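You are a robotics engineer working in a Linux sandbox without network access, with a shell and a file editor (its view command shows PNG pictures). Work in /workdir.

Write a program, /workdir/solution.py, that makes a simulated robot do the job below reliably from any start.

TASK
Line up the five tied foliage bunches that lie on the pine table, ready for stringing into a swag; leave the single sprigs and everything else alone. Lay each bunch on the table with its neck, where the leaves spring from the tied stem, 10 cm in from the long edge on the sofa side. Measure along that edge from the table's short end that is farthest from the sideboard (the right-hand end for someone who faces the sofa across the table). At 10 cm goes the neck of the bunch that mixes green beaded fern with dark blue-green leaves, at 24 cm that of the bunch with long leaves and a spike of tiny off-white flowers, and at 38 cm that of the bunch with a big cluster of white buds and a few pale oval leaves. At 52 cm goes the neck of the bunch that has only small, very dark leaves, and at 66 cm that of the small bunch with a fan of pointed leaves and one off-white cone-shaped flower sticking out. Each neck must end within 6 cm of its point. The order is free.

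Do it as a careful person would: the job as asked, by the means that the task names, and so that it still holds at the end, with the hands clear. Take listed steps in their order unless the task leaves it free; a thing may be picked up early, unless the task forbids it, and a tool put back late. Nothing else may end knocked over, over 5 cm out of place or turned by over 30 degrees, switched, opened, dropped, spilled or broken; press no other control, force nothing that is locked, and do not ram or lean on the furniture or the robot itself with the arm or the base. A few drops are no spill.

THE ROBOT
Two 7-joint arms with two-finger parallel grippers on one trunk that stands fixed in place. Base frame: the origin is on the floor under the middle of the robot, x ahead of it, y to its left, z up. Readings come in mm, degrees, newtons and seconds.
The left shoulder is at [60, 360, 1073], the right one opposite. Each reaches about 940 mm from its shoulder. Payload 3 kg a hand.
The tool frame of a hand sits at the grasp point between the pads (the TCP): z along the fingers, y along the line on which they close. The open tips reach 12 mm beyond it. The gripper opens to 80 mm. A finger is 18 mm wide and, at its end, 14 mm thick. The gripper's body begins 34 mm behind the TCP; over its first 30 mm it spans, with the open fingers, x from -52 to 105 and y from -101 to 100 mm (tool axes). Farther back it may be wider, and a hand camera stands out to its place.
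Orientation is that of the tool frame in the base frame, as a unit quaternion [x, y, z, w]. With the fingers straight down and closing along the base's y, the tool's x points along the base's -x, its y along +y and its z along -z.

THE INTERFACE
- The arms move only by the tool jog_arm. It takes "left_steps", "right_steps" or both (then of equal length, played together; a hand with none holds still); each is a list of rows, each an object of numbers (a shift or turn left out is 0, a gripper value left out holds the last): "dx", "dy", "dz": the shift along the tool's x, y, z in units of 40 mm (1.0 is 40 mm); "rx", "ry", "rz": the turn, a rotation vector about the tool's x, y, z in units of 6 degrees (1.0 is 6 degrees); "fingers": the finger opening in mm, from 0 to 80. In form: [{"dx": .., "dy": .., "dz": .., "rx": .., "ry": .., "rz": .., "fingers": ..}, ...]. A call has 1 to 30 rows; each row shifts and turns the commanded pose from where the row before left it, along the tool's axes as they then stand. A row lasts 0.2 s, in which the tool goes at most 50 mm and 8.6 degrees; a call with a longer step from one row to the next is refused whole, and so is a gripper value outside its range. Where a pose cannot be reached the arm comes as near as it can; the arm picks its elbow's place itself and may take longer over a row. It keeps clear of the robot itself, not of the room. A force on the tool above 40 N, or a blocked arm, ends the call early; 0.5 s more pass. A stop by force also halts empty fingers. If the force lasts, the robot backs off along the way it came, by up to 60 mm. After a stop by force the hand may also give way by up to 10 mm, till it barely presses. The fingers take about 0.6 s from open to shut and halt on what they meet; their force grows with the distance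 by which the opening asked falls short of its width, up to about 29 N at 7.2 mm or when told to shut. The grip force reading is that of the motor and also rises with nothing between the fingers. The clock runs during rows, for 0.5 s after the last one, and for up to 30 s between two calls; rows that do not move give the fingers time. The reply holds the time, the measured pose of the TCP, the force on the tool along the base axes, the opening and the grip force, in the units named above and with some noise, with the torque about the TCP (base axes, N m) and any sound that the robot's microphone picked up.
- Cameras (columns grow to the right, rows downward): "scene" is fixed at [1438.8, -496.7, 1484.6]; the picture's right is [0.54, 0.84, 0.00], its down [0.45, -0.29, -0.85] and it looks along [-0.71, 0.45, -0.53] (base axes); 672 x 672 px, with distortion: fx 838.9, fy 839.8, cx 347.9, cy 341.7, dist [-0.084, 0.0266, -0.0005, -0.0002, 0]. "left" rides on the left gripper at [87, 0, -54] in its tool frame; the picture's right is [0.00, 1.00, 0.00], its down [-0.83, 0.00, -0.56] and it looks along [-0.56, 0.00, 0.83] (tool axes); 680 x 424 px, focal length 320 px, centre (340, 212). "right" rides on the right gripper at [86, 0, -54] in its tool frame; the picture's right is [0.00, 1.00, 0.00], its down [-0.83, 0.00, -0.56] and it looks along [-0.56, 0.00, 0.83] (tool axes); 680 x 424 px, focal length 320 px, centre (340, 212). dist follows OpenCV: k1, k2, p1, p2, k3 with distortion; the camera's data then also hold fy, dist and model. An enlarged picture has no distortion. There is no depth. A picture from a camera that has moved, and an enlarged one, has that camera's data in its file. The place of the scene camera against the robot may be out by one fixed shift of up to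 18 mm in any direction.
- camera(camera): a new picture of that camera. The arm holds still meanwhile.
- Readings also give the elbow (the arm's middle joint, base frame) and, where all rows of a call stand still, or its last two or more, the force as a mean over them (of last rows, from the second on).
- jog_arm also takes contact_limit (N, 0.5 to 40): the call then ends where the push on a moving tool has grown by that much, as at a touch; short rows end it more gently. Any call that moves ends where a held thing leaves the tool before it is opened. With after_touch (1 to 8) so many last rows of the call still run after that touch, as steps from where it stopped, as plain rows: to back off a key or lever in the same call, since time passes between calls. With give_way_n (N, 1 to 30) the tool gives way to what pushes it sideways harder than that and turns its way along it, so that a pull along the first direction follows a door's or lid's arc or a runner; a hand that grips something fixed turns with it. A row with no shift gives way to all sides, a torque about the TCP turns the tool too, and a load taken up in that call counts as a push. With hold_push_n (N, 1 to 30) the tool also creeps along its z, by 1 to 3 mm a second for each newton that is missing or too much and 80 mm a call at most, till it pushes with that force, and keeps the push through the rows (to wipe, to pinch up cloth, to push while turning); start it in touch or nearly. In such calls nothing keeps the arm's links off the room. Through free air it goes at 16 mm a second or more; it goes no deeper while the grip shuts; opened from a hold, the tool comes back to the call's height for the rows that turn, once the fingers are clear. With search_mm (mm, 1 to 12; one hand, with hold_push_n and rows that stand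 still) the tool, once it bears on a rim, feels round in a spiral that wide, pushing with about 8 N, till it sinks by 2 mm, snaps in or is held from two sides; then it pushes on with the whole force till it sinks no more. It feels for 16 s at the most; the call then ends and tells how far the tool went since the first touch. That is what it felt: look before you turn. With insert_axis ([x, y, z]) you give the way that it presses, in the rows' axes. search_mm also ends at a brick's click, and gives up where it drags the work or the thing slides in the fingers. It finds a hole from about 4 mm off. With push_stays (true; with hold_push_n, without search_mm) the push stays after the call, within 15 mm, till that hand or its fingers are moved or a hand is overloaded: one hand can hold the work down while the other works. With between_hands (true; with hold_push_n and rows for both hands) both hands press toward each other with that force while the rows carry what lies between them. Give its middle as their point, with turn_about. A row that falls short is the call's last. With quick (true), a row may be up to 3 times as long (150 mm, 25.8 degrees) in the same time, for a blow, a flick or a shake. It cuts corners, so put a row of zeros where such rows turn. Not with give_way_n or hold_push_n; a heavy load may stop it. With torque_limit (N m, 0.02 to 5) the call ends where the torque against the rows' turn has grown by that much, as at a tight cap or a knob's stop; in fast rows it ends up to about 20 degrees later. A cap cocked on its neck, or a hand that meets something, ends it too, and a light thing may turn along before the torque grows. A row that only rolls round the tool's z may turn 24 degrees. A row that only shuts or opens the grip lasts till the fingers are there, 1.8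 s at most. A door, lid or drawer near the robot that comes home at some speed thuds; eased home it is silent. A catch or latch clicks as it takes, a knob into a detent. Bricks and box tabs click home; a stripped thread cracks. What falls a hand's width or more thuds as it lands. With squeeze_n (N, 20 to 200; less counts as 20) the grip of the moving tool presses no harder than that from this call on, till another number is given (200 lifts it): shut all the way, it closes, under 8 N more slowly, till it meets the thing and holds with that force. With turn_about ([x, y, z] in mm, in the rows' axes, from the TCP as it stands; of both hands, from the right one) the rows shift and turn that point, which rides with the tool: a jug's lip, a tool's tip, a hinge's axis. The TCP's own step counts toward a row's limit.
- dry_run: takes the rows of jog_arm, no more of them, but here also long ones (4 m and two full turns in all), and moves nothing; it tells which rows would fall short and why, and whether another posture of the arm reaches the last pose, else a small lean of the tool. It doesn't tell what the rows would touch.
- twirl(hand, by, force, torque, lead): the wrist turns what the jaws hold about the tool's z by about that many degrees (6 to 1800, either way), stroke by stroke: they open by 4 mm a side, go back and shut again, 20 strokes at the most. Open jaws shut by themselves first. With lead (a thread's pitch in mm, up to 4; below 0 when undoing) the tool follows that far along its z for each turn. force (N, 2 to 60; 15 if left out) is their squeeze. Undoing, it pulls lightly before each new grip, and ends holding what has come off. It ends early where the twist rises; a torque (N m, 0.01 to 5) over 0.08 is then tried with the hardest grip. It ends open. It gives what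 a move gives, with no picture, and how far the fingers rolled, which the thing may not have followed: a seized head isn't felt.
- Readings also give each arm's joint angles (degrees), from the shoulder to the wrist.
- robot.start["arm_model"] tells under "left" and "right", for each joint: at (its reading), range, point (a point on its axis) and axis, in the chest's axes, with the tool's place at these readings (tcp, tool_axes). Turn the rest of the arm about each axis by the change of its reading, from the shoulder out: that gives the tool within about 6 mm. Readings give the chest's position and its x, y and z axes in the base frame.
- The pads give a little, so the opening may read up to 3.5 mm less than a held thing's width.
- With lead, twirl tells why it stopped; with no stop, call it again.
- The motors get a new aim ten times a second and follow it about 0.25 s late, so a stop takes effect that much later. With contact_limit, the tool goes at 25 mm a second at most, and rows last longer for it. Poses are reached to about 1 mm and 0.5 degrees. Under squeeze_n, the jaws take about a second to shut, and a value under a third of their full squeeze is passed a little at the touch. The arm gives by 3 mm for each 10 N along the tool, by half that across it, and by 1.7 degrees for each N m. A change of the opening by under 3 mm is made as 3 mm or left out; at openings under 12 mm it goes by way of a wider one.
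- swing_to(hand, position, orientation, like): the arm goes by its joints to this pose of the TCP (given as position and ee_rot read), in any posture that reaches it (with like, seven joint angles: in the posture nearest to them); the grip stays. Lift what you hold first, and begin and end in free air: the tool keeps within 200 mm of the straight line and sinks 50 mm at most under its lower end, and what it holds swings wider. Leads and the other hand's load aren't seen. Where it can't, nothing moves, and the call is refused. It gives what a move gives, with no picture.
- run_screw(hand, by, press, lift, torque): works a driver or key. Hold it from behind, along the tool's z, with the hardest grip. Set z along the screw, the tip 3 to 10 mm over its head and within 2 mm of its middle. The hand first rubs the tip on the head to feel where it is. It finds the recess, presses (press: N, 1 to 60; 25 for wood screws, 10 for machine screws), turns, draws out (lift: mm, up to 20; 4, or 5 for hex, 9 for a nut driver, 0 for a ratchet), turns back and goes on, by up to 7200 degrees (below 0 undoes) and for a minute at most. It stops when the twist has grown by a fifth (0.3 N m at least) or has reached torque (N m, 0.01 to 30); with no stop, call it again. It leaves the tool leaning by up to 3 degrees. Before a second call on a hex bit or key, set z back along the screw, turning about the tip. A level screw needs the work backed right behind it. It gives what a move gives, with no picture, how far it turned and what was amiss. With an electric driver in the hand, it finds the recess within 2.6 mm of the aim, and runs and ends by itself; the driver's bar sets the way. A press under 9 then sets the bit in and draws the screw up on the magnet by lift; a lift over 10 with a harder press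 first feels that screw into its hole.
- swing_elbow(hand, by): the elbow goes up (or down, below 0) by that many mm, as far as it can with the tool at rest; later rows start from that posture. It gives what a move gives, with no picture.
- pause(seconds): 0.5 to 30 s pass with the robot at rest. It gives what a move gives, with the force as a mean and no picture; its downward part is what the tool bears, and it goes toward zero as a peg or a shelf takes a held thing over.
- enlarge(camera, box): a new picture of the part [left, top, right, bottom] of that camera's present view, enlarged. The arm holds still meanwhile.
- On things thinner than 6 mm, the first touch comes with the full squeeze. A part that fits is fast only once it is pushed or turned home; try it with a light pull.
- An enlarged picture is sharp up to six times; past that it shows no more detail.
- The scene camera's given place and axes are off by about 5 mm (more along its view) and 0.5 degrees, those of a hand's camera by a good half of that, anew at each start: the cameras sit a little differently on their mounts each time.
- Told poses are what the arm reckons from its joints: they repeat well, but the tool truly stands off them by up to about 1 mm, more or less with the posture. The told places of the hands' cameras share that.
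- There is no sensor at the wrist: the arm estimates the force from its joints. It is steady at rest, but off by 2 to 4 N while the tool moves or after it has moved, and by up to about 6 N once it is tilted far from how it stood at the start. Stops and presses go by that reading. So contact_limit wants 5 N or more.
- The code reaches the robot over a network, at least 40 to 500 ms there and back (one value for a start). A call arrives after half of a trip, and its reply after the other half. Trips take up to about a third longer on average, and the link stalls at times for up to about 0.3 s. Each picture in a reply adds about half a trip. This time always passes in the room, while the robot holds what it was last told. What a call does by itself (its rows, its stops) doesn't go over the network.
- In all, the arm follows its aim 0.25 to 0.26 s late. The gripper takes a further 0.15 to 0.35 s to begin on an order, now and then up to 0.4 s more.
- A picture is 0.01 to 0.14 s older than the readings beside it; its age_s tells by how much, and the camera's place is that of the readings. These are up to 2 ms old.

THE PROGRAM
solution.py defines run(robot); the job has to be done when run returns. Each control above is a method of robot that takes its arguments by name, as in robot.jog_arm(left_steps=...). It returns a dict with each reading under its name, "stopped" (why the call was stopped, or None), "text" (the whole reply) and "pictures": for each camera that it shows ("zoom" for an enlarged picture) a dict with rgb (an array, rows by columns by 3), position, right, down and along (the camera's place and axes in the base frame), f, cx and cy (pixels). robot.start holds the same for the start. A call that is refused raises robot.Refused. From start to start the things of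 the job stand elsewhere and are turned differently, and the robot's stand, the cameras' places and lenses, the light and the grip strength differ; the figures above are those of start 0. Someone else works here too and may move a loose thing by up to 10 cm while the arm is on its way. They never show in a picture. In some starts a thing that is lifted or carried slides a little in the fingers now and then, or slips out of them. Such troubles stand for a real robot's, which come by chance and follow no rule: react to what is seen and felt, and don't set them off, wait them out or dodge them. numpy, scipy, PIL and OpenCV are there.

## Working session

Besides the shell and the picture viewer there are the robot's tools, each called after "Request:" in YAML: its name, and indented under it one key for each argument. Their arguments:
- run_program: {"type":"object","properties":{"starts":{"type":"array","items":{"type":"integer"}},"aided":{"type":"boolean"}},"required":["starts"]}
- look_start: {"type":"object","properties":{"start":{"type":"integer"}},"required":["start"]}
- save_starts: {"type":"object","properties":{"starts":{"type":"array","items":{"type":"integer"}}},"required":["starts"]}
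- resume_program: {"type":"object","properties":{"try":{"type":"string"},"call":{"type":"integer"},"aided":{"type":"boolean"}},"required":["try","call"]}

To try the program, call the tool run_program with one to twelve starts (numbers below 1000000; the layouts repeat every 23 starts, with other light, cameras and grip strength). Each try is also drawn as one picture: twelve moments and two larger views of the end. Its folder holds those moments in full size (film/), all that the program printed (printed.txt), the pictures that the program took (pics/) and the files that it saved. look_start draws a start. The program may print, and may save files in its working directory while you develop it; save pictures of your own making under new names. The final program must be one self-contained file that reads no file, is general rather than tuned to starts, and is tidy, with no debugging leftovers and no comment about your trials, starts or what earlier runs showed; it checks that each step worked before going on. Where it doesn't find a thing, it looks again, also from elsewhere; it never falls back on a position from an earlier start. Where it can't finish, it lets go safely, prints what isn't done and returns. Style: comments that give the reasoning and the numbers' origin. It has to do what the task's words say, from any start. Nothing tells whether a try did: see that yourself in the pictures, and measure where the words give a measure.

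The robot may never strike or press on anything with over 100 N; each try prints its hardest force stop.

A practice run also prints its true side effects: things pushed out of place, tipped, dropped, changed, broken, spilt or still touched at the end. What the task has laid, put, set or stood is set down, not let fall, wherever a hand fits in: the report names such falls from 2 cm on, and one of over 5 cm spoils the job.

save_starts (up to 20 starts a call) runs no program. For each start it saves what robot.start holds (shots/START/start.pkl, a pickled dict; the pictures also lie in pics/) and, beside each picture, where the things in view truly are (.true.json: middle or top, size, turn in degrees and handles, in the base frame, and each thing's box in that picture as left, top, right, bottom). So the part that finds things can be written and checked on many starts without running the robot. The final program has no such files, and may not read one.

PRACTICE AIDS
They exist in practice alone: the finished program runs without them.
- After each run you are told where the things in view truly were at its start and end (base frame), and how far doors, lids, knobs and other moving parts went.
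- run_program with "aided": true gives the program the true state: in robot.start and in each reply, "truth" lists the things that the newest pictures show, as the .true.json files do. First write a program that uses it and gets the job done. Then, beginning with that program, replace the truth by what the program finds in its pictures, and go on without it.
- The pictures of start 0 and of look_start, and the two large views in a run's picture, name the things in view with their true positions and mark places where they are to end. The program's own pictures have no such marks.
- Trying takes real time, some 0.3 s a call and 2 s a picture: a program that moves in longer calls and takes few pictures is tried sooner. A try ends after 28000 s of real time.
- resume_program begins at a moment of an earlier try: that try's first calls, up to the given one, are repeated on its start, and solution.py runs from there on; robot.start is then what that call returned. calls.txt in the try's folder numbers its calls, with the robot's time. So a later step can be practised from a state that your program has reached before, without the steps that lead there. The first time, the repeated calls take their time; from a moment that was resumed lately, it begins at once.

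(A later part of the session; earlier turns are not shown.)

Request:
run_program:
  starts: [17,9,14,6]
  aided: true

```text
start 17: the program ran to its end; ended at 212 s after 142 calls; force stops 0; side effects: none; picture: runs/011_start17/film.png
truly, at the start (base frame, mm): white hop bunch middle [604.0, -194.0, 725.0], turned 135.0 degrees; pine table top [964.0, -130.0, 720.0], turned 135.0 degrees; dark eucalyptus bunch middle [767.0, -6.0, 734.0], turned 120.0 degrees; white bud bunch middle [610.0, 84.0, 729.0], turned 136.0 degrees; trailing fern bunch middle [424.0, 184.0, 724.0], turned 132.0 degrees; white heather bunch middle [601.0, 133.0, 727.0], turned 135.0 degrees; willow leaf spray of the white hop bunch middle [613.0, -136.0, 730.0], turned to -0.0 degrees (shut 0.0, open 30.0); main spray of the white hop bunch middle [618.0, -140.0, 724.0], turned to 0.4 degrees (shut 0.0, open 30.0); white hop spray of the white hop bunch middle [555.0, -118.0, 732.0], turned to -1.0 degrees (shut 0.0, open 30.0); sage leaf spray of the white bud bunch middle [574.0, 116.0, 736.0], turned to -0.3 degrees (shut 0.0, open 30.0); leaf rosette of the white heather bunch middle [614.0, 124.0, 730.0], turned to -0.8 degrees (shut 0.0, open 30.0); main spray of the trailing fern bunch middle [487.0, 259.0, 724.0], turned to 1.2 degrees (shut 0.0, open 30.0); bead fern spray of the trailing fern bunch middle [468.0, 250.0, 728.0], turned to -0.4 degrees (shut 0.0, open 30.0); short piece of twine middle [583.0, -73.0, 721.0]; willow leaf spray of the white heather bunch middle [685.0, 131.0, 728.0], turned to -0.2 degrees (shut 0.0, open 30.0); dark eucalyptus spray of the trailing fern bunch middle [433.0, 259.0, 732.0], turned to 1.2 degrees (shut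 0.0, open 30.0)
truly, at the end (base frame, mm): white hop bunch middle [807.0, -297.0, 725.0], turned 81.0 degrees; dark eucalyptus bunch middle [731.0, -186.0, 734.0], turned 109.0 degrees; white bud bunch middle [598.0, 52.0, 727.0], turned 130.0 degrees; trailing fern bunch middle [394.0, 160.0, 724.0], turned 104.0 degrees; white heather bunch middle [545.0, 63.0, 742.0], turned -160.0 degrees
truly, parts that move: willow leaf spray of the white hop bunch turns from 0 (shut) to 30 (open) degrees: -0 at the start, -2.1 to 0.1 on the way, -0.3 at the end; main spray of the white hop bunch turns from 0 (shut) to 30 (open) degrees: 0.4 at the start, -1.1 to 0.4 on the way, 0.4 at the end; white hop spray of the white hop bunch turns from 0 (shut) to 30 (open) degrees: -1 at the start, -2.3 to -0.8 on the way, -0.8 at the end; sage leaf spray of the white bud bunch turns from 0 (shut) to 30 (open) degrees: -0.3 at the start, -3.6 to 1.8 on the way, -1.1 at the end; leaf rosette of the white heather bunch turns from 0 (shut) to 30 (open) degrees: -0.8 at the start, -3 to 6.8 on the way, -1.3 at the end; main spray of the trailing fern bunch turns from 0 (shut) to 30 (open) degrees: 1.2 at the start, -1 to 4.4 on the way, 1.1 at the end; bead fern spray of the trailing fern bunch turns from 0 (shut) to 30 (open) degrees: -0.4 at the start, -2.8 to 1.4 on the way, -0.5 at the end; willow leaf spray of the white heather bunch turns from 0 (shut) to 30 (open) degrees: -0.2 at the start, -5.6 to 0.3 on the way, 0.3 at the end
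hop z 0.0 5.1 5.1 5.1 [('white hop', 770.0, 1)]
dark z 0.0 5.9 5.9 5.9 [('dark euca', 777.0, 3)]
touch [697.4  86.1 755.8] [0.9, -0.3, 2.9]
  MOVE right [699. 132. 755.] 45 0 -> [697.2 121.  754.5] 45 0 stretch 727 [3.0, 0.5, 0.7] 
[697.2 121.  754.5] [3.0, 0.5, 0.7]
[581. 154.  -9.] [582. 155.  -8.]
bud z 21.1 0.0 0.0 0.0 [('white bud', 729.0, 2)]
  MOVE right [ 813. -195. 1007.] -45 34 -> [ 769.7 -152.4 1006.7] 83 34 stretch 768 [2.6, -1.0, -0.3] 
fern z 0.2 4.7 4.7 4.7 [('trailing ', 762.0, 13)]
heather z 8.1 8.2 8.2 8.2 [('white hea', 767.0, 7)]
end {'hop': (689, 100, 92), 'dark': (558, 100, 71), 'bud': (325, 196, -144), 'fern': (78, 99, 83), 'heather': (238, 133, 101)}

start 9: the program ran to its end; ended at 206 s after 140 calls; force stops 0; side effects: none; picture: runs/011_start9/film.png
truly, at the start (base frame, mm): white hop bunch middle [571.0, -161.0, 725.0], turned 112.0 degrees; pine table top [964.0, -130.0, 720.0], turned 135.0 degrees; dark eucalyptus bunch middle [771.0, -2.0, 734.0], turned 131.0 degrees; white bud bunch middle [610.0, 84.0, 729.0], turned 135.0 degrees; trailing fern bunch middle [469.0, 97.0, 724.0], turned 135.0 degrees; white heather bunch middle [601.0, 133.0, 727.0], turned 135.0 degrees; willow leaf spray of the white hop bunch middle [601.0, -110.0, 730.0], turned to 0.1 degrees (shut 0.0, open 30.0); main spray of the white hop bunch middle [605.0, -116.0, 724.0], turned to 0.5 degrees (shut 0.0, open 30.0); white hop spray of the white hop bunch middle [555.0, -71.0, 732.0], turned to -1.1 degrees (shut 0.0, open 30.0); short piece of twine middle [583.0, -73.0, 721.0]; dark eucalyptus spray of the trailing fern bunch middle [474.0, 173.0, 732.0], turned to 1.3 degrees (shut 0.0, open 30.0); bead fern spray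 of the trailing fern bunch middle [509.0, 165.0, 728.0], turned to -0.4 degrees (shut 0.0, open 30.0); main spray of the trailing fern bunch middle [528.0, 175.0, 724.0], turned to 1.3 degrees (shut 0.0, open 30.0); sage leaf spray of the white bud bunch middle [574.0, 116.0, 736.0], turned to 0.4 degrees (shut 0.0, open 30.0); leaf rosette of the white heather bunch middle [614.0, 124.0, 730.0], turned to -0.8 degrees (shut 0.0, open 30.0); main spray of the white bud bunch middle [518.0, 100.0, 731.0], turned to 3.7 degrees (shut 0.0, open 30.0)
truly, at the end (base frame, mm): white hop bunch middle [808.0, -298.0, 725.0], turned 80.0 degrees; pine table top [964.0, -130.0, 720.0], turned 135.0 degrees; dark eucalyptus bunch middle [732.0, -185.0, 734.0], turned 110.0 degrees; white bud bunch middle [607.0, 84.0, 726.0], turned 137.0 degrees; trailing fern bunch middle [395.0, 161.0, 724.0], turned 104.0 degrees; white heather bunch middle [608.0, 130.0, 727.0], turned 138.0 degrees
truly, parts that move: willow leaf spray of the white hop bunch turns from 0 (shut) to 30 (open) degrees: 0.1 at the start, -2.1 to 0.1 on the way, -0.2 at the end; main spray of the white hop bunch turns from 0 (shut) to 30 (open) degrees: 0.5 at the start, -1.1 to 0.5 on the way, 0.1 at the end; white hop spray of the white hop bunch turns from 0 (shut) to 30 (open) degrees: -1.1 at the start, -2.3 to -1.1 on the way, -1.2 at the end; dark eucalyptus spray of the trailing fern bunch turns from 0 (shut) to 30 (open) degrees: 1.3 at the start, -5.4 to 2.6 on the way, 1.2 at the end; bead fern spray of the trailing fern bunch turns from 0 (shut) to 30 (open) degrees: -0.4 at the start, -3.2 to 1.2 on the way, -0.5 at the end; main spray of the trailing fern bunch turns from 0 (shut) to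 30 (open) degrees: 1.3 at the start, -1.9 to 4.2 on the way, 1.1 at the end; sage leaf spray of the white bud bunch turns from 0 (shut) to 30 (open) degrees: 0.4 at the start, -1.6 to 1.7 on the way, 0.2 at the end; leaf rosette of the white heather bunch turns from 0 (shut) to 30 (open) degrees: -0.8 at the start, -3 to 0.1 on the way, 0.1 at the end
hop z 0.2 4.9 4.9 4.9 [('white hop', 769.0, 1)]
dark z 0.2 5.6 5.6 5.6 [('dark euca', 779.0, 0)]
touch [697.5  86.7 755.7] [0.3, -0.2, 0.8]
  MOVE right [700. 132. 755.] 45 0 -> [697.8 121.5 754. ] 45 0 stretch 727 [-0.3, -0.3, 1.0] 
[697.8 121.5 754. ] [-0.3, -0.3, 1.0]
[581. 154.  -9.] [581. 154.  -9.]
bud z 22.1 0.0 0.0 0.0 [('white bud', 729.0, 2)]
  MOVE right [ 814. -193. 1007.] -45 34 -> [ 769.6 -152.2 1006.3] 83 34 stretch 768 [-0.7, 0.5, -0.9] 
fern z 0.2 4.5 4.5 4.3 [('trailing ', 769.0, 2)]
heather z 10.2 0.0 0.0 0.0 [('white hea', 727.0, 1)]
  MOVE left [ 686.  113. 1007.] -45 34 -> [ 684.9  114.2 1006.1] -48 34 stretch 721 [1.0, 0.6, 0.7] 
end {'hop': (690, 100, 91), 'dark': (558, 101, 72), 'bud': (307, 229, -137), 'fern': (78, 100, 83), 'heather': (219, 250, 39)}

start 14: the program ran to its end; ended at 260 s after 141 calls; force stops 0; side effects: none; picture: runs/011_start14/film.png
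truly, at the start (base frame, mm): white hop bunch middle [555.0, -206.0, 725.0], turned 152.0 degrees; pine table top [929.0, -165.0, 720.0], turned 135.0 degrees; dark eucalyptus bunch middle [752.0, -6.0, 734.0], turned 77.0 degrees; white bud bunch middle [575.0, 49.0, 729.0], turned 135.0 degrees; trailing fern bunch middle [434.0, 62.0, 724.0], turned 135.0 degrees; white heather bunch middle [565.0, 97.0, 727.0], turned 135.0 degrees; sage leaf spray of the white bud bunch middle [539.0, 80.0, 736.0], turned to 0.4 degrees (shut 0.0, open 30.0); leaf rosette of the white heather bunch middle [578.0, 89.0, 730.0], turned to -0.8 degrees (shut 0.0, open 30.0); bead fern spray of the trailing fern bunch middle [474.0, 130.0, 728.0], turned to -0.4 degrees (shut 0.0, open 30.0); main spray of the trailing fern bunch middle [493.0, 140.0, 724.0], turned to 1.3 degrees (shut 0.0, open 30.0); white bud spray of the white bud bunch middle [528.0, 32.0, 738.0], turned to -4.8 degrees (shut 0.0, open 30.0); main spray of the white bud bunch middle [483.0, 65.0, 731.0], turned to 3.7 degrees (shut 0.0, open 30.0); dark eucalyptus spray of the trailing fern bunch middle [439.0, 137.0, 732.0], turned to 1.3 degrees (shut 0.0, open 30.0); willow leaf spray of the white heather bunch middle [650.0, 96.0, 728.0], turned to -0.2 degrees (shut 0.0, open 30.0); main spray of the white heather bunch middle [652.0, 56.0, 729.0], turned to -0.3 degrees (shut 0.0, open 30.0); short piece of twine middle [547.0, -108.0, 721.0]
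truly, at the end (base frame, mm): white hop bunch middle [773.0, -333.0, 725.0], turned 81.0 degrees; dark eucalyptus bunch middle [696.0, -221.0, 734.0], turned 111.0 degrees; white bud bunch middle [574.0, 41.0, 727.0], turned 130.0 degrees; trailing fern bunch middle [359.0, 125.0, 724.0], turned 104.0 degrees; white heather bunch middle [510.0, 33.0, 747.0], turned -156.0 degrees
truly, parts that move: sage leaf spray of the white bud bunch turns from 0 (shut) to 30 (open) degrees: 0.4 at the start, -2.8 to 1.5 on the way, -1.2 at the end; leaf rosette of the white heather bunch turns from 0 (shut) to 30 (open) degrees: -0.8 at the start, -3.3 to -0.6 on the way, -1.3 at the end; bead fern spray of the trailing fern bunch turns from 0 (shut) to 30 (open) degrees: -0.4 at the start, -3.2 to 0.2 on the way, -0.5 at the end; main spray of the trailing fern bunch turns from 0 (shut) to 30 (open) degrees: 1.3 at the start, -1.9 to 2.1 on the way, 1.1 at the end; white bud spray of the white bud bunch turns from 0 (shut) to 30 (open) degrees: -4.8 at the start, -8.4 to -4.2 on the way, -8.4 at the end; main spray of the white bud bunch turns from 0 (shut) to 30 (open) degrees: 3.7 at the start, 0.4 to 5 on the way, 2 at the end; dark eucalyptus spray of the trailing fern bunch turns from 0 (shut) to 30 (open) degrees: 1.3 at the start, -5.4 to 1.7 on the way, 1.2 at the end; willow leaf spray of the white heather bunch turns from 0 (shut) to 30 (open) degrees: -0.2 at the start, -5.5 to 0.5 on the way, 0.5 at the end
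hop z -0.2 4.6 4.6 4.6 [('white hop', 768.0, 4)]
dark z -0.5 5.6 5.5 5.5 [('dark euca', 778.0, 0)]
touch [662.1  51.4 755.2] [0.6, -0.1, 1.3]
[663.3  95.3 753.6] [0.4, 0.2, 0.2]
[545. 118.  -9.] [546. 119.  -9.]
bud z 21.6 0.0 0.0 0.0 [('white bud', 729.0, 2)]
  MOVE right [ 777. -228. 1007.] -45 34 -> [ 740.7 -193.5 1006.1] 60 34 stretch 731 [2.0, -0.3, 0.7] 
fern z 0.1 4.5 4.5 4.5 [('trailing ', 769.0, 1)]
heather z 8.8 7.6 7.4 7.4 [('white hea', 771.0, 2)]
end {'hop': (690, 100, 92), 'dark': (558, 100, 73), 'bud': (316, 221, -144), 'fern': (78, 99, 83), 'heather': (236, 136, 105)}

start 6: the program ran to its end; ended at 215 s after 141 calls; force stops 1, the hardest at 40 N; side effects: none; picture: runs/011_start6/film.png
truly, at the start (base frame, mm): white hop bunch middle [644.0, -158.0, 725.0], turned 143.0 degrees; pine table top [964.0, -130.0, 720.0], turned 135.0 degrees; dark eucalyptus bunch middle [754.0, 9.0, 734.0], turned 98.0 degrees; white bud bunch middle [610.0, 84.0, 729.0], turned 135.0 degrees; trailing fern bunch middle [469.0, 97.0, 724.0], turned 135.0 degrees; white heather bunch middle [601.0, 133.0, 727.0], turned 135.0 degrees; white hop spray of the white hop bunch middle [585.0, -89.0, 732.0], turned to -1.1 degrees (shut 0.0, open 30.0); willow leaf spray of the white hop bunch middle [644.0, -99.0, 730.0], turned to 0.1 degrees (shut 0.0, open 30.0); main spray of the white hop bunch middle [650.0, -103.0, 724.0], turned to 0.4 degrees (shut 0.0, open 30.0); bead fern spray of the trailing fern bunch middle [509.0, 165.0, 728.0], turned to -0.4 degrees (shut 0.0, open 30.0); dark eucalyptus spray of the trailing fern bunch middle [474.0, 173.0, 732.0], turned to 1.3 degrees (shut 0.0, open 30.0); main spray of the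 trailing fern bunch middle [528.0, 175.0, 724.0], turned to 1.3 degrees (shut 0.0, open 30.0); sage leaf spray of the white bud bunch middle [574.0, 116.0, 736.0], turned to 0.4 degrees (shut 0.0, open 30.0); short piece of twine middle [583.0, -73.0, 721.0]; main spray of the white bud bunch middle [518.0, 100.0, 731.0], turned to 3.7 degrees (shut 0.0, open 30.0); white bud spray of the white bud bunch middle [563.0, 67.0, 738.0], turned to -4.8 degrees (shut 0.0, open 30.0)
truly, at the end (base frame, mm): white hop bunch middle [808.0, -299.0, 725.0], turned 81.0 degrees; pine table top [964.0, -130.0, 720.0], turned 135.0 degrees; dark eucalyptus bunch middle [730.0, -187.0, 734.0], turned 112.0 degrees; white bud bunch middle [608.0, 84.0, 728.0], turned 139.0 degrees; trailing fern bunch middle [470.0, 101.0, 724.0], turned 135.0 degrees; white heather bunch middle [604.0, 132.0, 727.0], turned 135.0 degrees
truly, parts that move: white hop spray of the white hop bunch turns from 0 (shut) to 30 (open) degrees: -1.1 at the start, -2.3 to -0.7 on the way, -0.8 at the end; willow leaf spray of the white hop bunch turns from 0 (shut) to 30 (open) degrees: 0.1 at the start, -2.1 to 0.3 on the way, 0.2 at the end; main spray of the white hop bunch turns from 0 (shut) to 30 (open) degrees: 0.4 at the start, -1.1 to 0.6 on the way, 0.6 at the end; bead fern spray of the trailing fern bunch turns from 0 (shut) to 30 (open) degrees: -0.4 at the start, -0.4 to 0.7 on the way, -0.3 at the end; dark eucalyptus spray of the trailing fern bunch turns from 0 (shut) to 30 (open) degrees: 1.3 at the start, 1.2 to 2.5 on the way, 1.3 at the end; main spray of the trailing fern bunch turns from 0 (shut) to 30 (open) degrees: 1.3 at the start, 1.3 to 3.3 on the way, 1.4 at the end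; sage leaf spray of the white bud bunch turns from 0 (shut) to 30 (open) degrees: 0.4 at the start, -1.3 to 2.9 on the way, 2.8 at the end; main spray of the white bud bunch turns from 0 (shut) to 30 (open) degrees: 3.7 at the start, 0.3 to 3.7 on the way, 0.5 at the end
hop z -0.6 4.7 4.7 4.7 [('white hop', 772.0, 1)]
dark z -0.7 6.2 6.2 6.2 [('dark euca', 778.0, 0)]
touch [697.   87.3 755. ] [0.7, 0.8, 2.8]
  MOVE right [700. 132. 754.] 45 0 -> [697.9 118.9 753. ] 45 0 stretch 728 [2.1, 1.6, 0.8] 
[697.9 118.9 753. ] [2.1, 1.6, 0.8]
[581. 154.  -9.] [581. 155.  -8.]
bud z 21.5 0.0 0.0 0.0 [('white bud', 728.0, 2)]
  MOVE right [ 811. -193. 1007.] -45 34 -> [ 768.1 -149.4 1007. ] 83 34 stretch 766 [2.8, 0.1, 1.3] 
fern z -0.2 16.4 16.4 16.4 [('trailing ', 724.0, 1)]
heather z 9.3 7.4 0.0 0.0 [('white hea', 727.0, 0)]
end {'hop': (691, 99, 92), 'dark': (558, 99, 74), 'bud': (308, 230, -135), 'fern': (184, 115, 114), 'heather': (215, 250, 36)}
```

```bash
cd /workdir && ls && ls dev runs && cat dev/truth.py dev/motion.py dev/common.py
```

```text
dev
pics
runs
shots
solution.py
start0
dev:
a.png
b.png
common.py
e.py
exp1.py
exphead.py
m0.png
m1.png
m2.png
m3.png
montage.py
motion.py
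truth.py

runs:
003_start2
004_start2
005_start17
006_start17
007_start21
008_start21
009_start17
010_start8
011_start14
011_start17
011_start6
011_start9
import numpy as np, json
NAMES={'trailing fern bunch':'fern','white heather bunch':'heather','white bud bunch':'bud','dark eucalyptus bunch':'dark','white hop bunch':'hop'}
# reference: centre, yaw, neck, heading
REF={'hop':((593,-163),127,(591,-153),127-34),'dark':((790,37),132,(784,24),49),'fern':((434,132),135,(431,110),135-66),
     'bud':((575,119),135,(602,106.5),176),'heather':((565,168),135,(545,189),-9)}
def rot2(a):
    a=np.radians(a); return np.array([[np.cos(a),-np.sin(a)],[np.sin(a),np.cos(a)]])
def true_poses(things):
    out={}
    for t in things:
        n=NAMES.get(t['name'])
        if n and 'yaw' in t:
            c,y,k,h=REF[n]
            p=np.array(t['centre'][:2])+rot2(t['yaw']-y)@(np.array(k)-np.array(c))
            out[n]=(p[0],p[1],(h+t['yaw']-y+180)%360-180)
    return out
def true_corner(things):
    for t in things:
        if t['name']=='pine table':
            return np.array(t['top'][:2])+np.array([219.6-929,163+95])
def start_things(s):
    T={}
    for c in ['scene','left','right']:
        for t in json.load(open(f'shots/{s}/pics/000_{c}.true.json'))['things']: T[t['name']]=t
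    return list(T.values())
import numpy as np, cv2, pickle
from scipy.spatial.transform import Rotation as Rot
SHOULDER={'left':np.array([60.,360,1073]),'right':np.array([60.,-360,1073])}
def wrap(a): return (a+180)%360-180
def unit(a): return np.array([np.cos(np.radians(a)),np.sin(np.radians(a))])
def tool_rotation(yaw,pitch):
    return Rot.from_euler('z',yaw,degrees=True)*Rot.from_quat([0,1,0,0])*Rot.from_euler('y',pitch,degrees=True)
def stretch(hand,pos,yaw,pitch):
    a=tool_rotation(yaw,pitch).apply([0,0,1]); d=SHOULDER[hand]-(np.array(pos)-207*a); h=d@a
    return np.hypot(np.linalg.norm(d-h*a)-88,h)
def wound(hand,pos,yaw):
    d=np.array(pos[:2])-SHOULDER[hand][:2]; az=np.degrees(np.arctan2(d[1],d[0]))
    mid=-45 if hand=='left' else 45
    off=wrap(yaw-az-mid)
    return az+mid+off, abs(off)
class Arm:
    def __init__(s,robot,hand):
        s.robot=robot; s.hand=hand; s.yaw=0; s.note(robot.start)
    def note(s,r):
        s.r=r; s.pos=np.array(r[s.hand+'_position']); s.R=Rot.from_quat(r[s.hand+'_ee_rot'])
        m=s.R.as_matrix(); y=np.degrees(np.arctan2(-m[0,1],m[1,1])); s.yaw+=wrap(y-s.yaw)
        s.pitch=np.degrees(np.arctan2(m[2,0],-m[2,2])); s.width=r[s.hand+'_grip_width']
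    def move(s,pos,yaw=None,pitch=None,fingers=None,step=45,turn=8,**opt):
        pos=np.array(pos,float); yaw=s.yaw if yaw is None else yaw; pitch=s.pitch if pitch is None else pitch
        n=int(max(1,np.ceil(np.linalg.norm(pos-s.pos)/step),np.ceil(np.hypot(yaw-s.yaw,pitch-s.pitch)/turn)))
        rows=[];p,R=s.pos,s.R
        for t in np.arange(1,n+1)/n:
            q=s.pos+t*(pos-s.pos); S=tool_rotation(s.yaw+t*(yaw-s.yaw),s.pitch+t*(pitch-s.pitch))
            v=[*R.inv().apply(q-p)/40,*(R.inv()*S).as_rotvec(degrees=True)/6]
            rows.append(dict(zip(('dx','dy','dz','rx','ry','rz'),map(float,v)))); p,R=q,S
        if fingers is not None: rows[0]['fingers']=fingers
        k=int(np.ceil(n/20))
        for part in np.array_split(np.arange(n),k):
            s.note(s.robot.jog_arm(**{s.hand+'_steps':[rows[i] for i in part]},**opt))
            if s.r['stopped']: break
        err=np.linalg.norm(pos-s.pos)
        if (err>4 and 'contact_limit' not in opt) or abs(yaw-s.yaw)>2: print('  MOVE',s.hand,pos.round(),round(yaw),round(pitch),'->',s.pos,round(s.yaw),round(s.pitch),'stretch %d'%stretch(s.hand,pos,yaw,pitch),s.r[s.hand+'_force'],(s.r['stopped'] or '')[:60])
        return err<3
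    def grip(s,w,**opt):
        s.note(s.robot.jog_arm(**{s.hand+'_steps':[dict(fingers=w)]},**opt)); return s.width
import numpy as np, cv2, pickle, json
def project(pic,P):
    d=P-pic['position']
    z=d@pic['along']; z=np.where(z>1,z,np.nan)
    x=(d@pic['right'])/z; y=(d@pic['down'])/z
    if 'dist' in pic:
        k1,k2,p1,p2,k3=pic['dist']; r2=x*x+y*y; g=1+k1*r2+k2*r2*r2+k3*r2**3
        x,y=x*g+2*p1*x*y+p2*(r2+2*x*x), y*g+p1*(r2+2*y*y)+2*p2*x*y
    return x*pic['f']+pic['cx'], y*pic.get('fy',pic['f'])+pic['cy']
def ortho(pic,o,ang,xr,yr,res,z):
    a=np.radians(ang); ex=np.array([np.cos(a),np.sin(a)]); ey=np.array([-ex[1],ex[0]])
    X,Y=np.meshgrid(np.arange(xr[0],xr[1],res),np.arange(yr[1],yr[0],-res))
    P=np.dstack([o[0]+X*ex[0]+Y*ey[0],o[1]+X*ex[1]+Y*ey[1],np.full(X.shape,z)])
    u,v=project(pic,P)
    u=np.nan_to_num(u,nan=-9).astype(np.float32)-.5; v=np.nan_to_num(v,nan=-9).astype(np.float32)-.5
    h,w=pic['rgb'].shape[:2]
    return cv2.remap(pic['rgb'],u,v,cv2.INTER_LINEAR),(u>=0)&(v>=0)&(u<=w-1)&(v<=h-1)
def mosaic(pics,*a):
    out=None
    for p in pics:
        im,ok=ortho(p,*a)
        if out is None: out=im
        out[ok]=im[ok]
    return out
```

```bash
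cd /workdir && cat dev/exphead.py dev/e.py
```

```text
def run(robot):
    log=[]; T={}
    A={h:Arm(robot,h) for h in ('left','right')}
    PARK={'left':[380,560,1050],'right':[380,-560,1050]}
    def see(q,tag=''):
        T.update(true_poses(q['truth'])); log.append((tag,q)); return q
    def shot(a,tag,box=None):
        return see(robot.camera(camera=a.hand) if box is None else robot.enlarge(camera=a.hand,box=box),tag)
    see(robot.start); c=true_corner(robot.start['truth'])
    def show(tag):
        if tag=='placed': return
        print(tag,{k:tuple(int(x) for x in rot2(45)@(np.array(p[:2])-c))+(int(wrap(p[2]+45)),) for k,p in T.items()})
    def goal(u,v,h): return (*(c+rot2(-45)@np.array([u,v])),h-45)
    def park(a): a.move(PARK[a.hand],wound(a.hand,PARK[a.hand],0)[0],0)
    def top(a,pose,tag):
        m=np.array(pose[:2])+70*unit(pose[2]); yaw=wound(a.hand,m,pose[2]+90)[0]
        if wound(a.hand,m,pose[2]+90)[1]>120: yaw=wound(a.hand,m,pose[2]-90)[0]
        p=np.array([*m,1080])-tool_rotation(yaw,34).apply([87,0,-54])
        a.move([*a.pos[:2],max(a.pos[2],850)]); a.move(p,yaw,34); shot(a,tag,[170,106,510,318])
    def carry(n,hand,dst,flip=0,pitch=0,x=-11,lift=55):
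        a=A[hand]; src=T[n]; g=np.array(src[:2])+x*unit(src[2]); d=np.array(dst[:2])+x*unit(dst[2])
        y0=wound(hand,g,src[2]+flip)[0]; y1=wound(hand,d,dst[2]+flip)[0]
        z=721+12*np.cos(np.radians(pitch))+9*np.sin(np.radians(pitch))
        a.move([*g,z+100],y0,pitch,fingers=30); shot(a,n+' hover'); pass
        src=T[n]; g=np.array(src[:2])+x*unit(src[2]); y0=wound(hand,g,src[2]+flip)[0]
        a.move([*g,z+40],y0,pitch); shot(a,n+' pre'); pass
        a.move([*g,z],y0,pitch,step=4,contact_limit=8); shot(a,n+' down')
        print(n,'width',a.grip(0),a.r[hand+'_finger_force'])
        a.move([*g,z+lift],step=8); shot(a,n+' lifted'); see(a.r); print(a.width)
        print([(t['name'][:14],t['centre'][2],t.get('tilt',t.get('now'))) for t in log[-1][1]['truth'] if n in t['name'].split(' of the ')[-1]])
        a.move([*d,z+lift],y1,pitch,step=30,turn=7); print(a.width)
        a.move([*d,z+1],y1,pitch,step=5,contact_limit=8); a.grip(30); a.move([*d,z+100],step=20); see(a.r); show('placed')
    def now(a): T.update(true_poses(a.r['truth']))
    def probe(n,hand,x,y,op,flip=0,pitch=0,zt=731,up=True):
        a=A[hand]; src=T[n]; g=np.array(src[:2])+x*unit(src[2])+y*unit(src[2]+90); y0=wound(hand,g,src[2]+flip)[0]
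        a.move([*g,770],y0,pitch,fingers=op); a.move([*g,757],y0,pitch)
        a.move([*g,zt],y0,pitch,step=2.5,contact_limit=7); z=a.pos[2]; now(a)
        print('PROBE',n,x,y,op,'z',z,np.round(T[n]))
        if up: a.move([*g,770]); now(a)
        return g,y0
    def tilts(a,n): return [(t['name'][:9],t['centre'][2],t.get('tilt',t.get('now'))) for t in a.r['truth'] if n in t['name'].split(' of the ')[-1]]
    def trial(n,hand,x,dz,op=24,flip=0,pitch=0,w=0,**opt):
        a=A[hand]; g,y0=probe(n,hand,x,0,op,flip,pitch,up=False); z=a.pos[2]+dz
        if dz: a.move([*g,z])
        w0=a.grip(w,**opt); t0=tilts(a,n); a.move([*g,z+40],step=8); a.note(robot.pause(seconds=1)); print('TRIAL',n,x,dz,w,'w',w0,a.width,t0[:1],tilts(a,n))
        shot(a,'%s %s %s'%(n,x,dz))
        a.move([*g,z+1],step=4,contact_limit=8); a.grip(30); a.move([*g,780]); now(a)
    LOOP=dict(hop=-1,dark=-1,fern=1,bud=-1,heather=1)
    def test(n,hand,x,op,y=0,dz=0.3,flip=0,pitch=0,home=None,**opt):
        a=A[hand]; now(a); src=T[n]; home=home or src
        at=lambda s:np.array(s[:2])+x*unit(s[2])+y*LOOP[n]*unit(s[2]+90)
        g=at(src); y0=wound(hand,g,src[2]+flip)[0]; zt=720.3+12*np.cos(np.radians(pitch))+9*np.sin(np.radians(pitch))
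        a.move([*g,775],y0,pitch,fingers=op); a.move([*g,750],y0,pitch)
        a.move([*g,zt+dz-(1.5 if dz<1 else 0)],y0,pitch,step=2.5,contact_limit=7); z=a.pos[2]
        w0=a.grip(0,**opt); t0=tilts(a,n); a.move([*g,z+45],step=9); t1=tilts(a,n); w1=a.width
        if a.width>1.5:
            a.move([*(g+[20,0]),z+45],y0+28,step=30,turn=7); t2=tilts(a,n); w2=a.width
            g=at(home); y0=y0+wrap(home[2]-src[2]); a.move([*g,z+45],y0,step=30,turn=7)
        else: t2=t1; w2=0
        f=lambda t:[v for k,_,v in t if isinstance(v,int)][:1]
        print('%s x%d op%d dz%.1f p%d: z %.1f w %.1f %.1f %.1f %.1f tilt'%(n,x,op,dz,pitch,z-zt,w0,w1,w2,a.width),f(t0),f(t1),f(t2),[int(v-720) for _,v,_ in sorted(t2)])
        a.move([*g,z+1],step=5,contact_limit=8); a.grip(max(24,a.width+14)); a.move([*g,780]); now(a)
    def sweep():
        R=A['right']; b=T['bud']; P=lambda x,y:np.array(b[:2])+x*unit(b[2])+y*unit(b[2]+90); yaw=wound('right',b,b[2])[0]
        R.move([*P(-50,30),770],yaw,0,fingers=0); R.move([*P(-50,30),735.5],step=4,contact_limit=7)
        R.move([*P(-50,-22),735.5],step=5,contact_limit=8); R.move([*P(-50,-17),735.5]); R.move([*P(-50,-17),800]); now(R)
    L,R=A['left'],A['right']
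    def cam_to(a,xy,z,yaw,pitch):
        p=np.array([*xy,z])-tool_rotation(yaw,pitch).apply([87,0,-54]); a.move(p,wound(a.hand,p,yaw)[0],pitch,fingers=80)
    def survey(a,tag):
        a.move([*a.pos[:2],max(a.pos[2],850)]); cam_to(a,goal(370,70,0)[:2],1160,45,15)
        for i,b in enumerate(([0,0,466,290],[214,0,680,290],[170,212,510,424])): shot(a,'survey %s %d'%(tag,i),b)
    def drag(n,hand,x,y,shift):
        a=A[hand]; now(a); s=T[n]; g=np.array(s[:2])+x*unit(s[2])+y*unit(s[2]+90); yaw=wound(hand,g,45)[0]
        a.move([*g,850],yaw,0,fingers=0); a.move([*g,785])
        a.move([*g,733],step=3,contact_limit=6); z=a.pos[2]; print('touch',a.pos,a.r[hand+'_force'])
        a.move([*(g+shift),z-1],step=8); print(a.pos,a.r[hand+'_force']); a.move([*a.pos[:2],830]); now(a); print(np.round(s),np.round(T[n]))
    def pick(n,hand,dst,x,flip=0,pitch=0):
        a=A[hand]; now(a); src=T[n]; at=lambda s:np.array(s[:2])+x*unit(s[2]); g=at(src); d=at(dst)
        y0=wound(hand,g,src[2]+flip)[0]; y1=wound(hand,d,dst[2]+flip)[0]; zt=720.4+12*np.cos(np.radians(pitch))+9*np.sin(np.radians(pitch))
        a.move([*g,zt+120],y0,pitch,fingers=24); a.move([*g,zt+42]); shot(a,'pre %s %d'%(n,flip)); src=T[n]; g=at(src); y0=wound(hand,g,src[2]+flip)[0]; a.move([*g,zt+42],y0)
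        a.move([*g,zt-2],y0,pitch,step=2.5,contact_limit=7); z=a.pos[2]; w=a.grip(0); a.move([*g,z+45],step=9); w1=a.width
        a.move([*d,z+45],y1,pitch,step=30,turn=7); print(n,'z %.1f'%(z-zt),w,w1,a.width,tilts(a,n)[:1])
        a.move([*d,z+1],y1,pitch,step=4,contact_limit=8); a.grip(24); a.move([*d,z+42],step=20); shot(a,'post %s %d'%(n,flip)); a.move([*d,z+120])
    def tops(a,n):
        now(a); s=T[n]; m=np.array(s[:2])+70*unit(s[2])
        for yaw in (135,-45):
            cam_to(a,m,1100,yaw if n not in('hop',) or yaw>0 else 225,34); shot(a,'top %s %d'%(n,yaw),[190,110,490,297])
    park(R)
    cam_to(L,[450,120],1180,0,34); shot(L,'table 0'); cam_to(L,[540,0],1180,0,34); shot(L,'table 1')
    survey(L,'a'); park(L); survey(R,'b')
    pick('hop','right',goal(690,100,90),-25)
    pick('dark','right',goal(560,100,75),-27,flip=180 if wound('right',T['dark'],T['dark'][2]+180)[1]<150 else 0,pitch=6)
    survey(R,'c'); b=T['bud']; drag('heather','right',125,-48,45*unit(b[2]-90)); survey(R,'d')
    pick('bud','right',goal(420,80,95),-22); survey(R,'e'); tops(R,'hop'); tops(R,'dark'); park(R)
    pick('fern','left',goal(80,100,85),-22.5); survey(L,'f')
    pick('heather','left',goal(240,130,100),-20); survey(L,'g')
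    for n in('fern','heather','bud'): tops(L,n)
    park(L); show('end')
    pickle.dump(log,open('log.pkl','wb'))
```

View /workdir/start0/pics/000_scene.png

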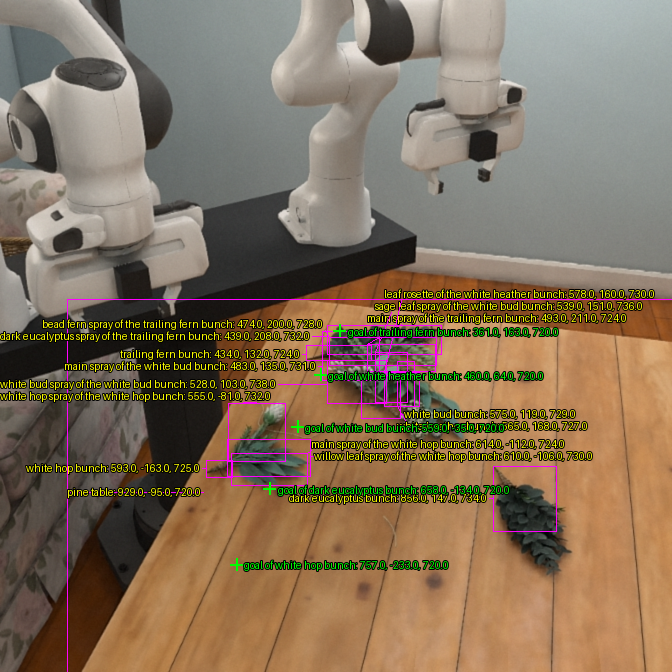

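```bash
cd /workdir && cat > dev/v1.py <<'E'
import pickle,sys,numpy as np,cv2
sys.path.insert(0,'dev')
from common import *; from truth import *
log=pickle.load(open('runs/011_start17/log.pkl','rb'))
print([t for t,_ in log])
D=dict(log)
ims=[list(D[t]['pictures'].values())[0]['rgb'] for t in ('table 0','table 1','survey a 0','survey a 1')]
cv2.imwrite('dev/a.png',np.vstack([np.hstack(ims[:2]),np.hstack(ims[2:])])[:,:,::-1])
print({k:v for k,v in list(D['table 0']['pictures'].values())[0].items() if k!='rgb'})
print({k:v for k,v in list(D['survey a 0']['pictures'].values())[0].items() if k!='rgb'})
st=pickle.load(open('shots/0/start.pkl','rb')); print(st.keys()); print({k:v for k,v in st['pictures']['scene'].items() if k!='rgb'})
E
python3 dev/v1.py
```

```text
['', 'table 0', 'table 1', 'survey a 0', 'survey a 1', 'survey a 2', 'survey b 0', 'survey b 1', 'survey b 2', 'pre hop 0', 'post hop 0', 'pre dark 180', 'post dark 180', 'survey c 0', 'survey c 1', 'survey c 2', 'survey d 0', 'survey d 1', 'survey d 2', 'pre bud 0', 'post bud 0', 'survey e 0', 'survey e 1', 'survey e 2', 'top hop 135', 'top hop -45', 'top dark 135', 'top dark -45', 'pre fern 0', 'post fern 0', 'survey f 0', 'survey f 1', 'survey f 2', 'pre heather 0', 'post heather 0', 'survey g 0', 'survey g 1', 'survey g 2', 'top fern 135', 'top fern -45', 'top heather 135', 'top heather -45', 'top bud 135', 'top bud -45']
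{'position': array([ 450.1,  120. , 1179.4]), 'right': array([0.0036, 1.    , 0.    ]), 'down': array([ 1.    , -0.0036,  0.0104]), 'along': array([ 0.0104,  0.    , -1.    ]), 'f': 319.6, 'cx': 340.0, 'cy': 212.0, 'age_s': 0.031}
{'position': array([ 566.5,  -84.1, 1160.9]), 'right': array([-0.7126,  0.7016, -0.0015]), 'down': array([0.6621, 0.6733, 0.329 ]), 'along': array([ 0.2318,  0.2335, -0.9443]), 'f': 466.4, 'cx': 496.1, 'cy': 309.4, 'age_s': 0.051}
dict_keys(['stopped', 'text', 't', 'left_position', 'left_ee_rot', 'left_force', 'left_moment', 'left_grip_width', 'left_finger_force', 'left_joint angles', 'left_elbow', 'right_position', 'right_ee_rot', 'right_force', 'right_moment', 'right_grip_width', 'right_finger_force', 'right_joint angles', 'right_elbow', 'chest position', 'chest axes', 'pictures', 'arm_model'])
{'position': array([1438.8, -496.7, 1484.6]), 'right': array([0.5358, 0.8443, 0.    ]), 'down': array([ 0.4514, -0.2864, -0.8451]), 'along': array([-0.7136,  0.4528, -0.5346]), 'f': 838.9, 'cx': 347.9, 'cy': 341.7, 'fy': 839.8, 'dist': array([-0.084 ,  0.0266, -0.0005, -0.0002,  0.    ]), 'model': 'radial', 'age_s': 0.03}
```

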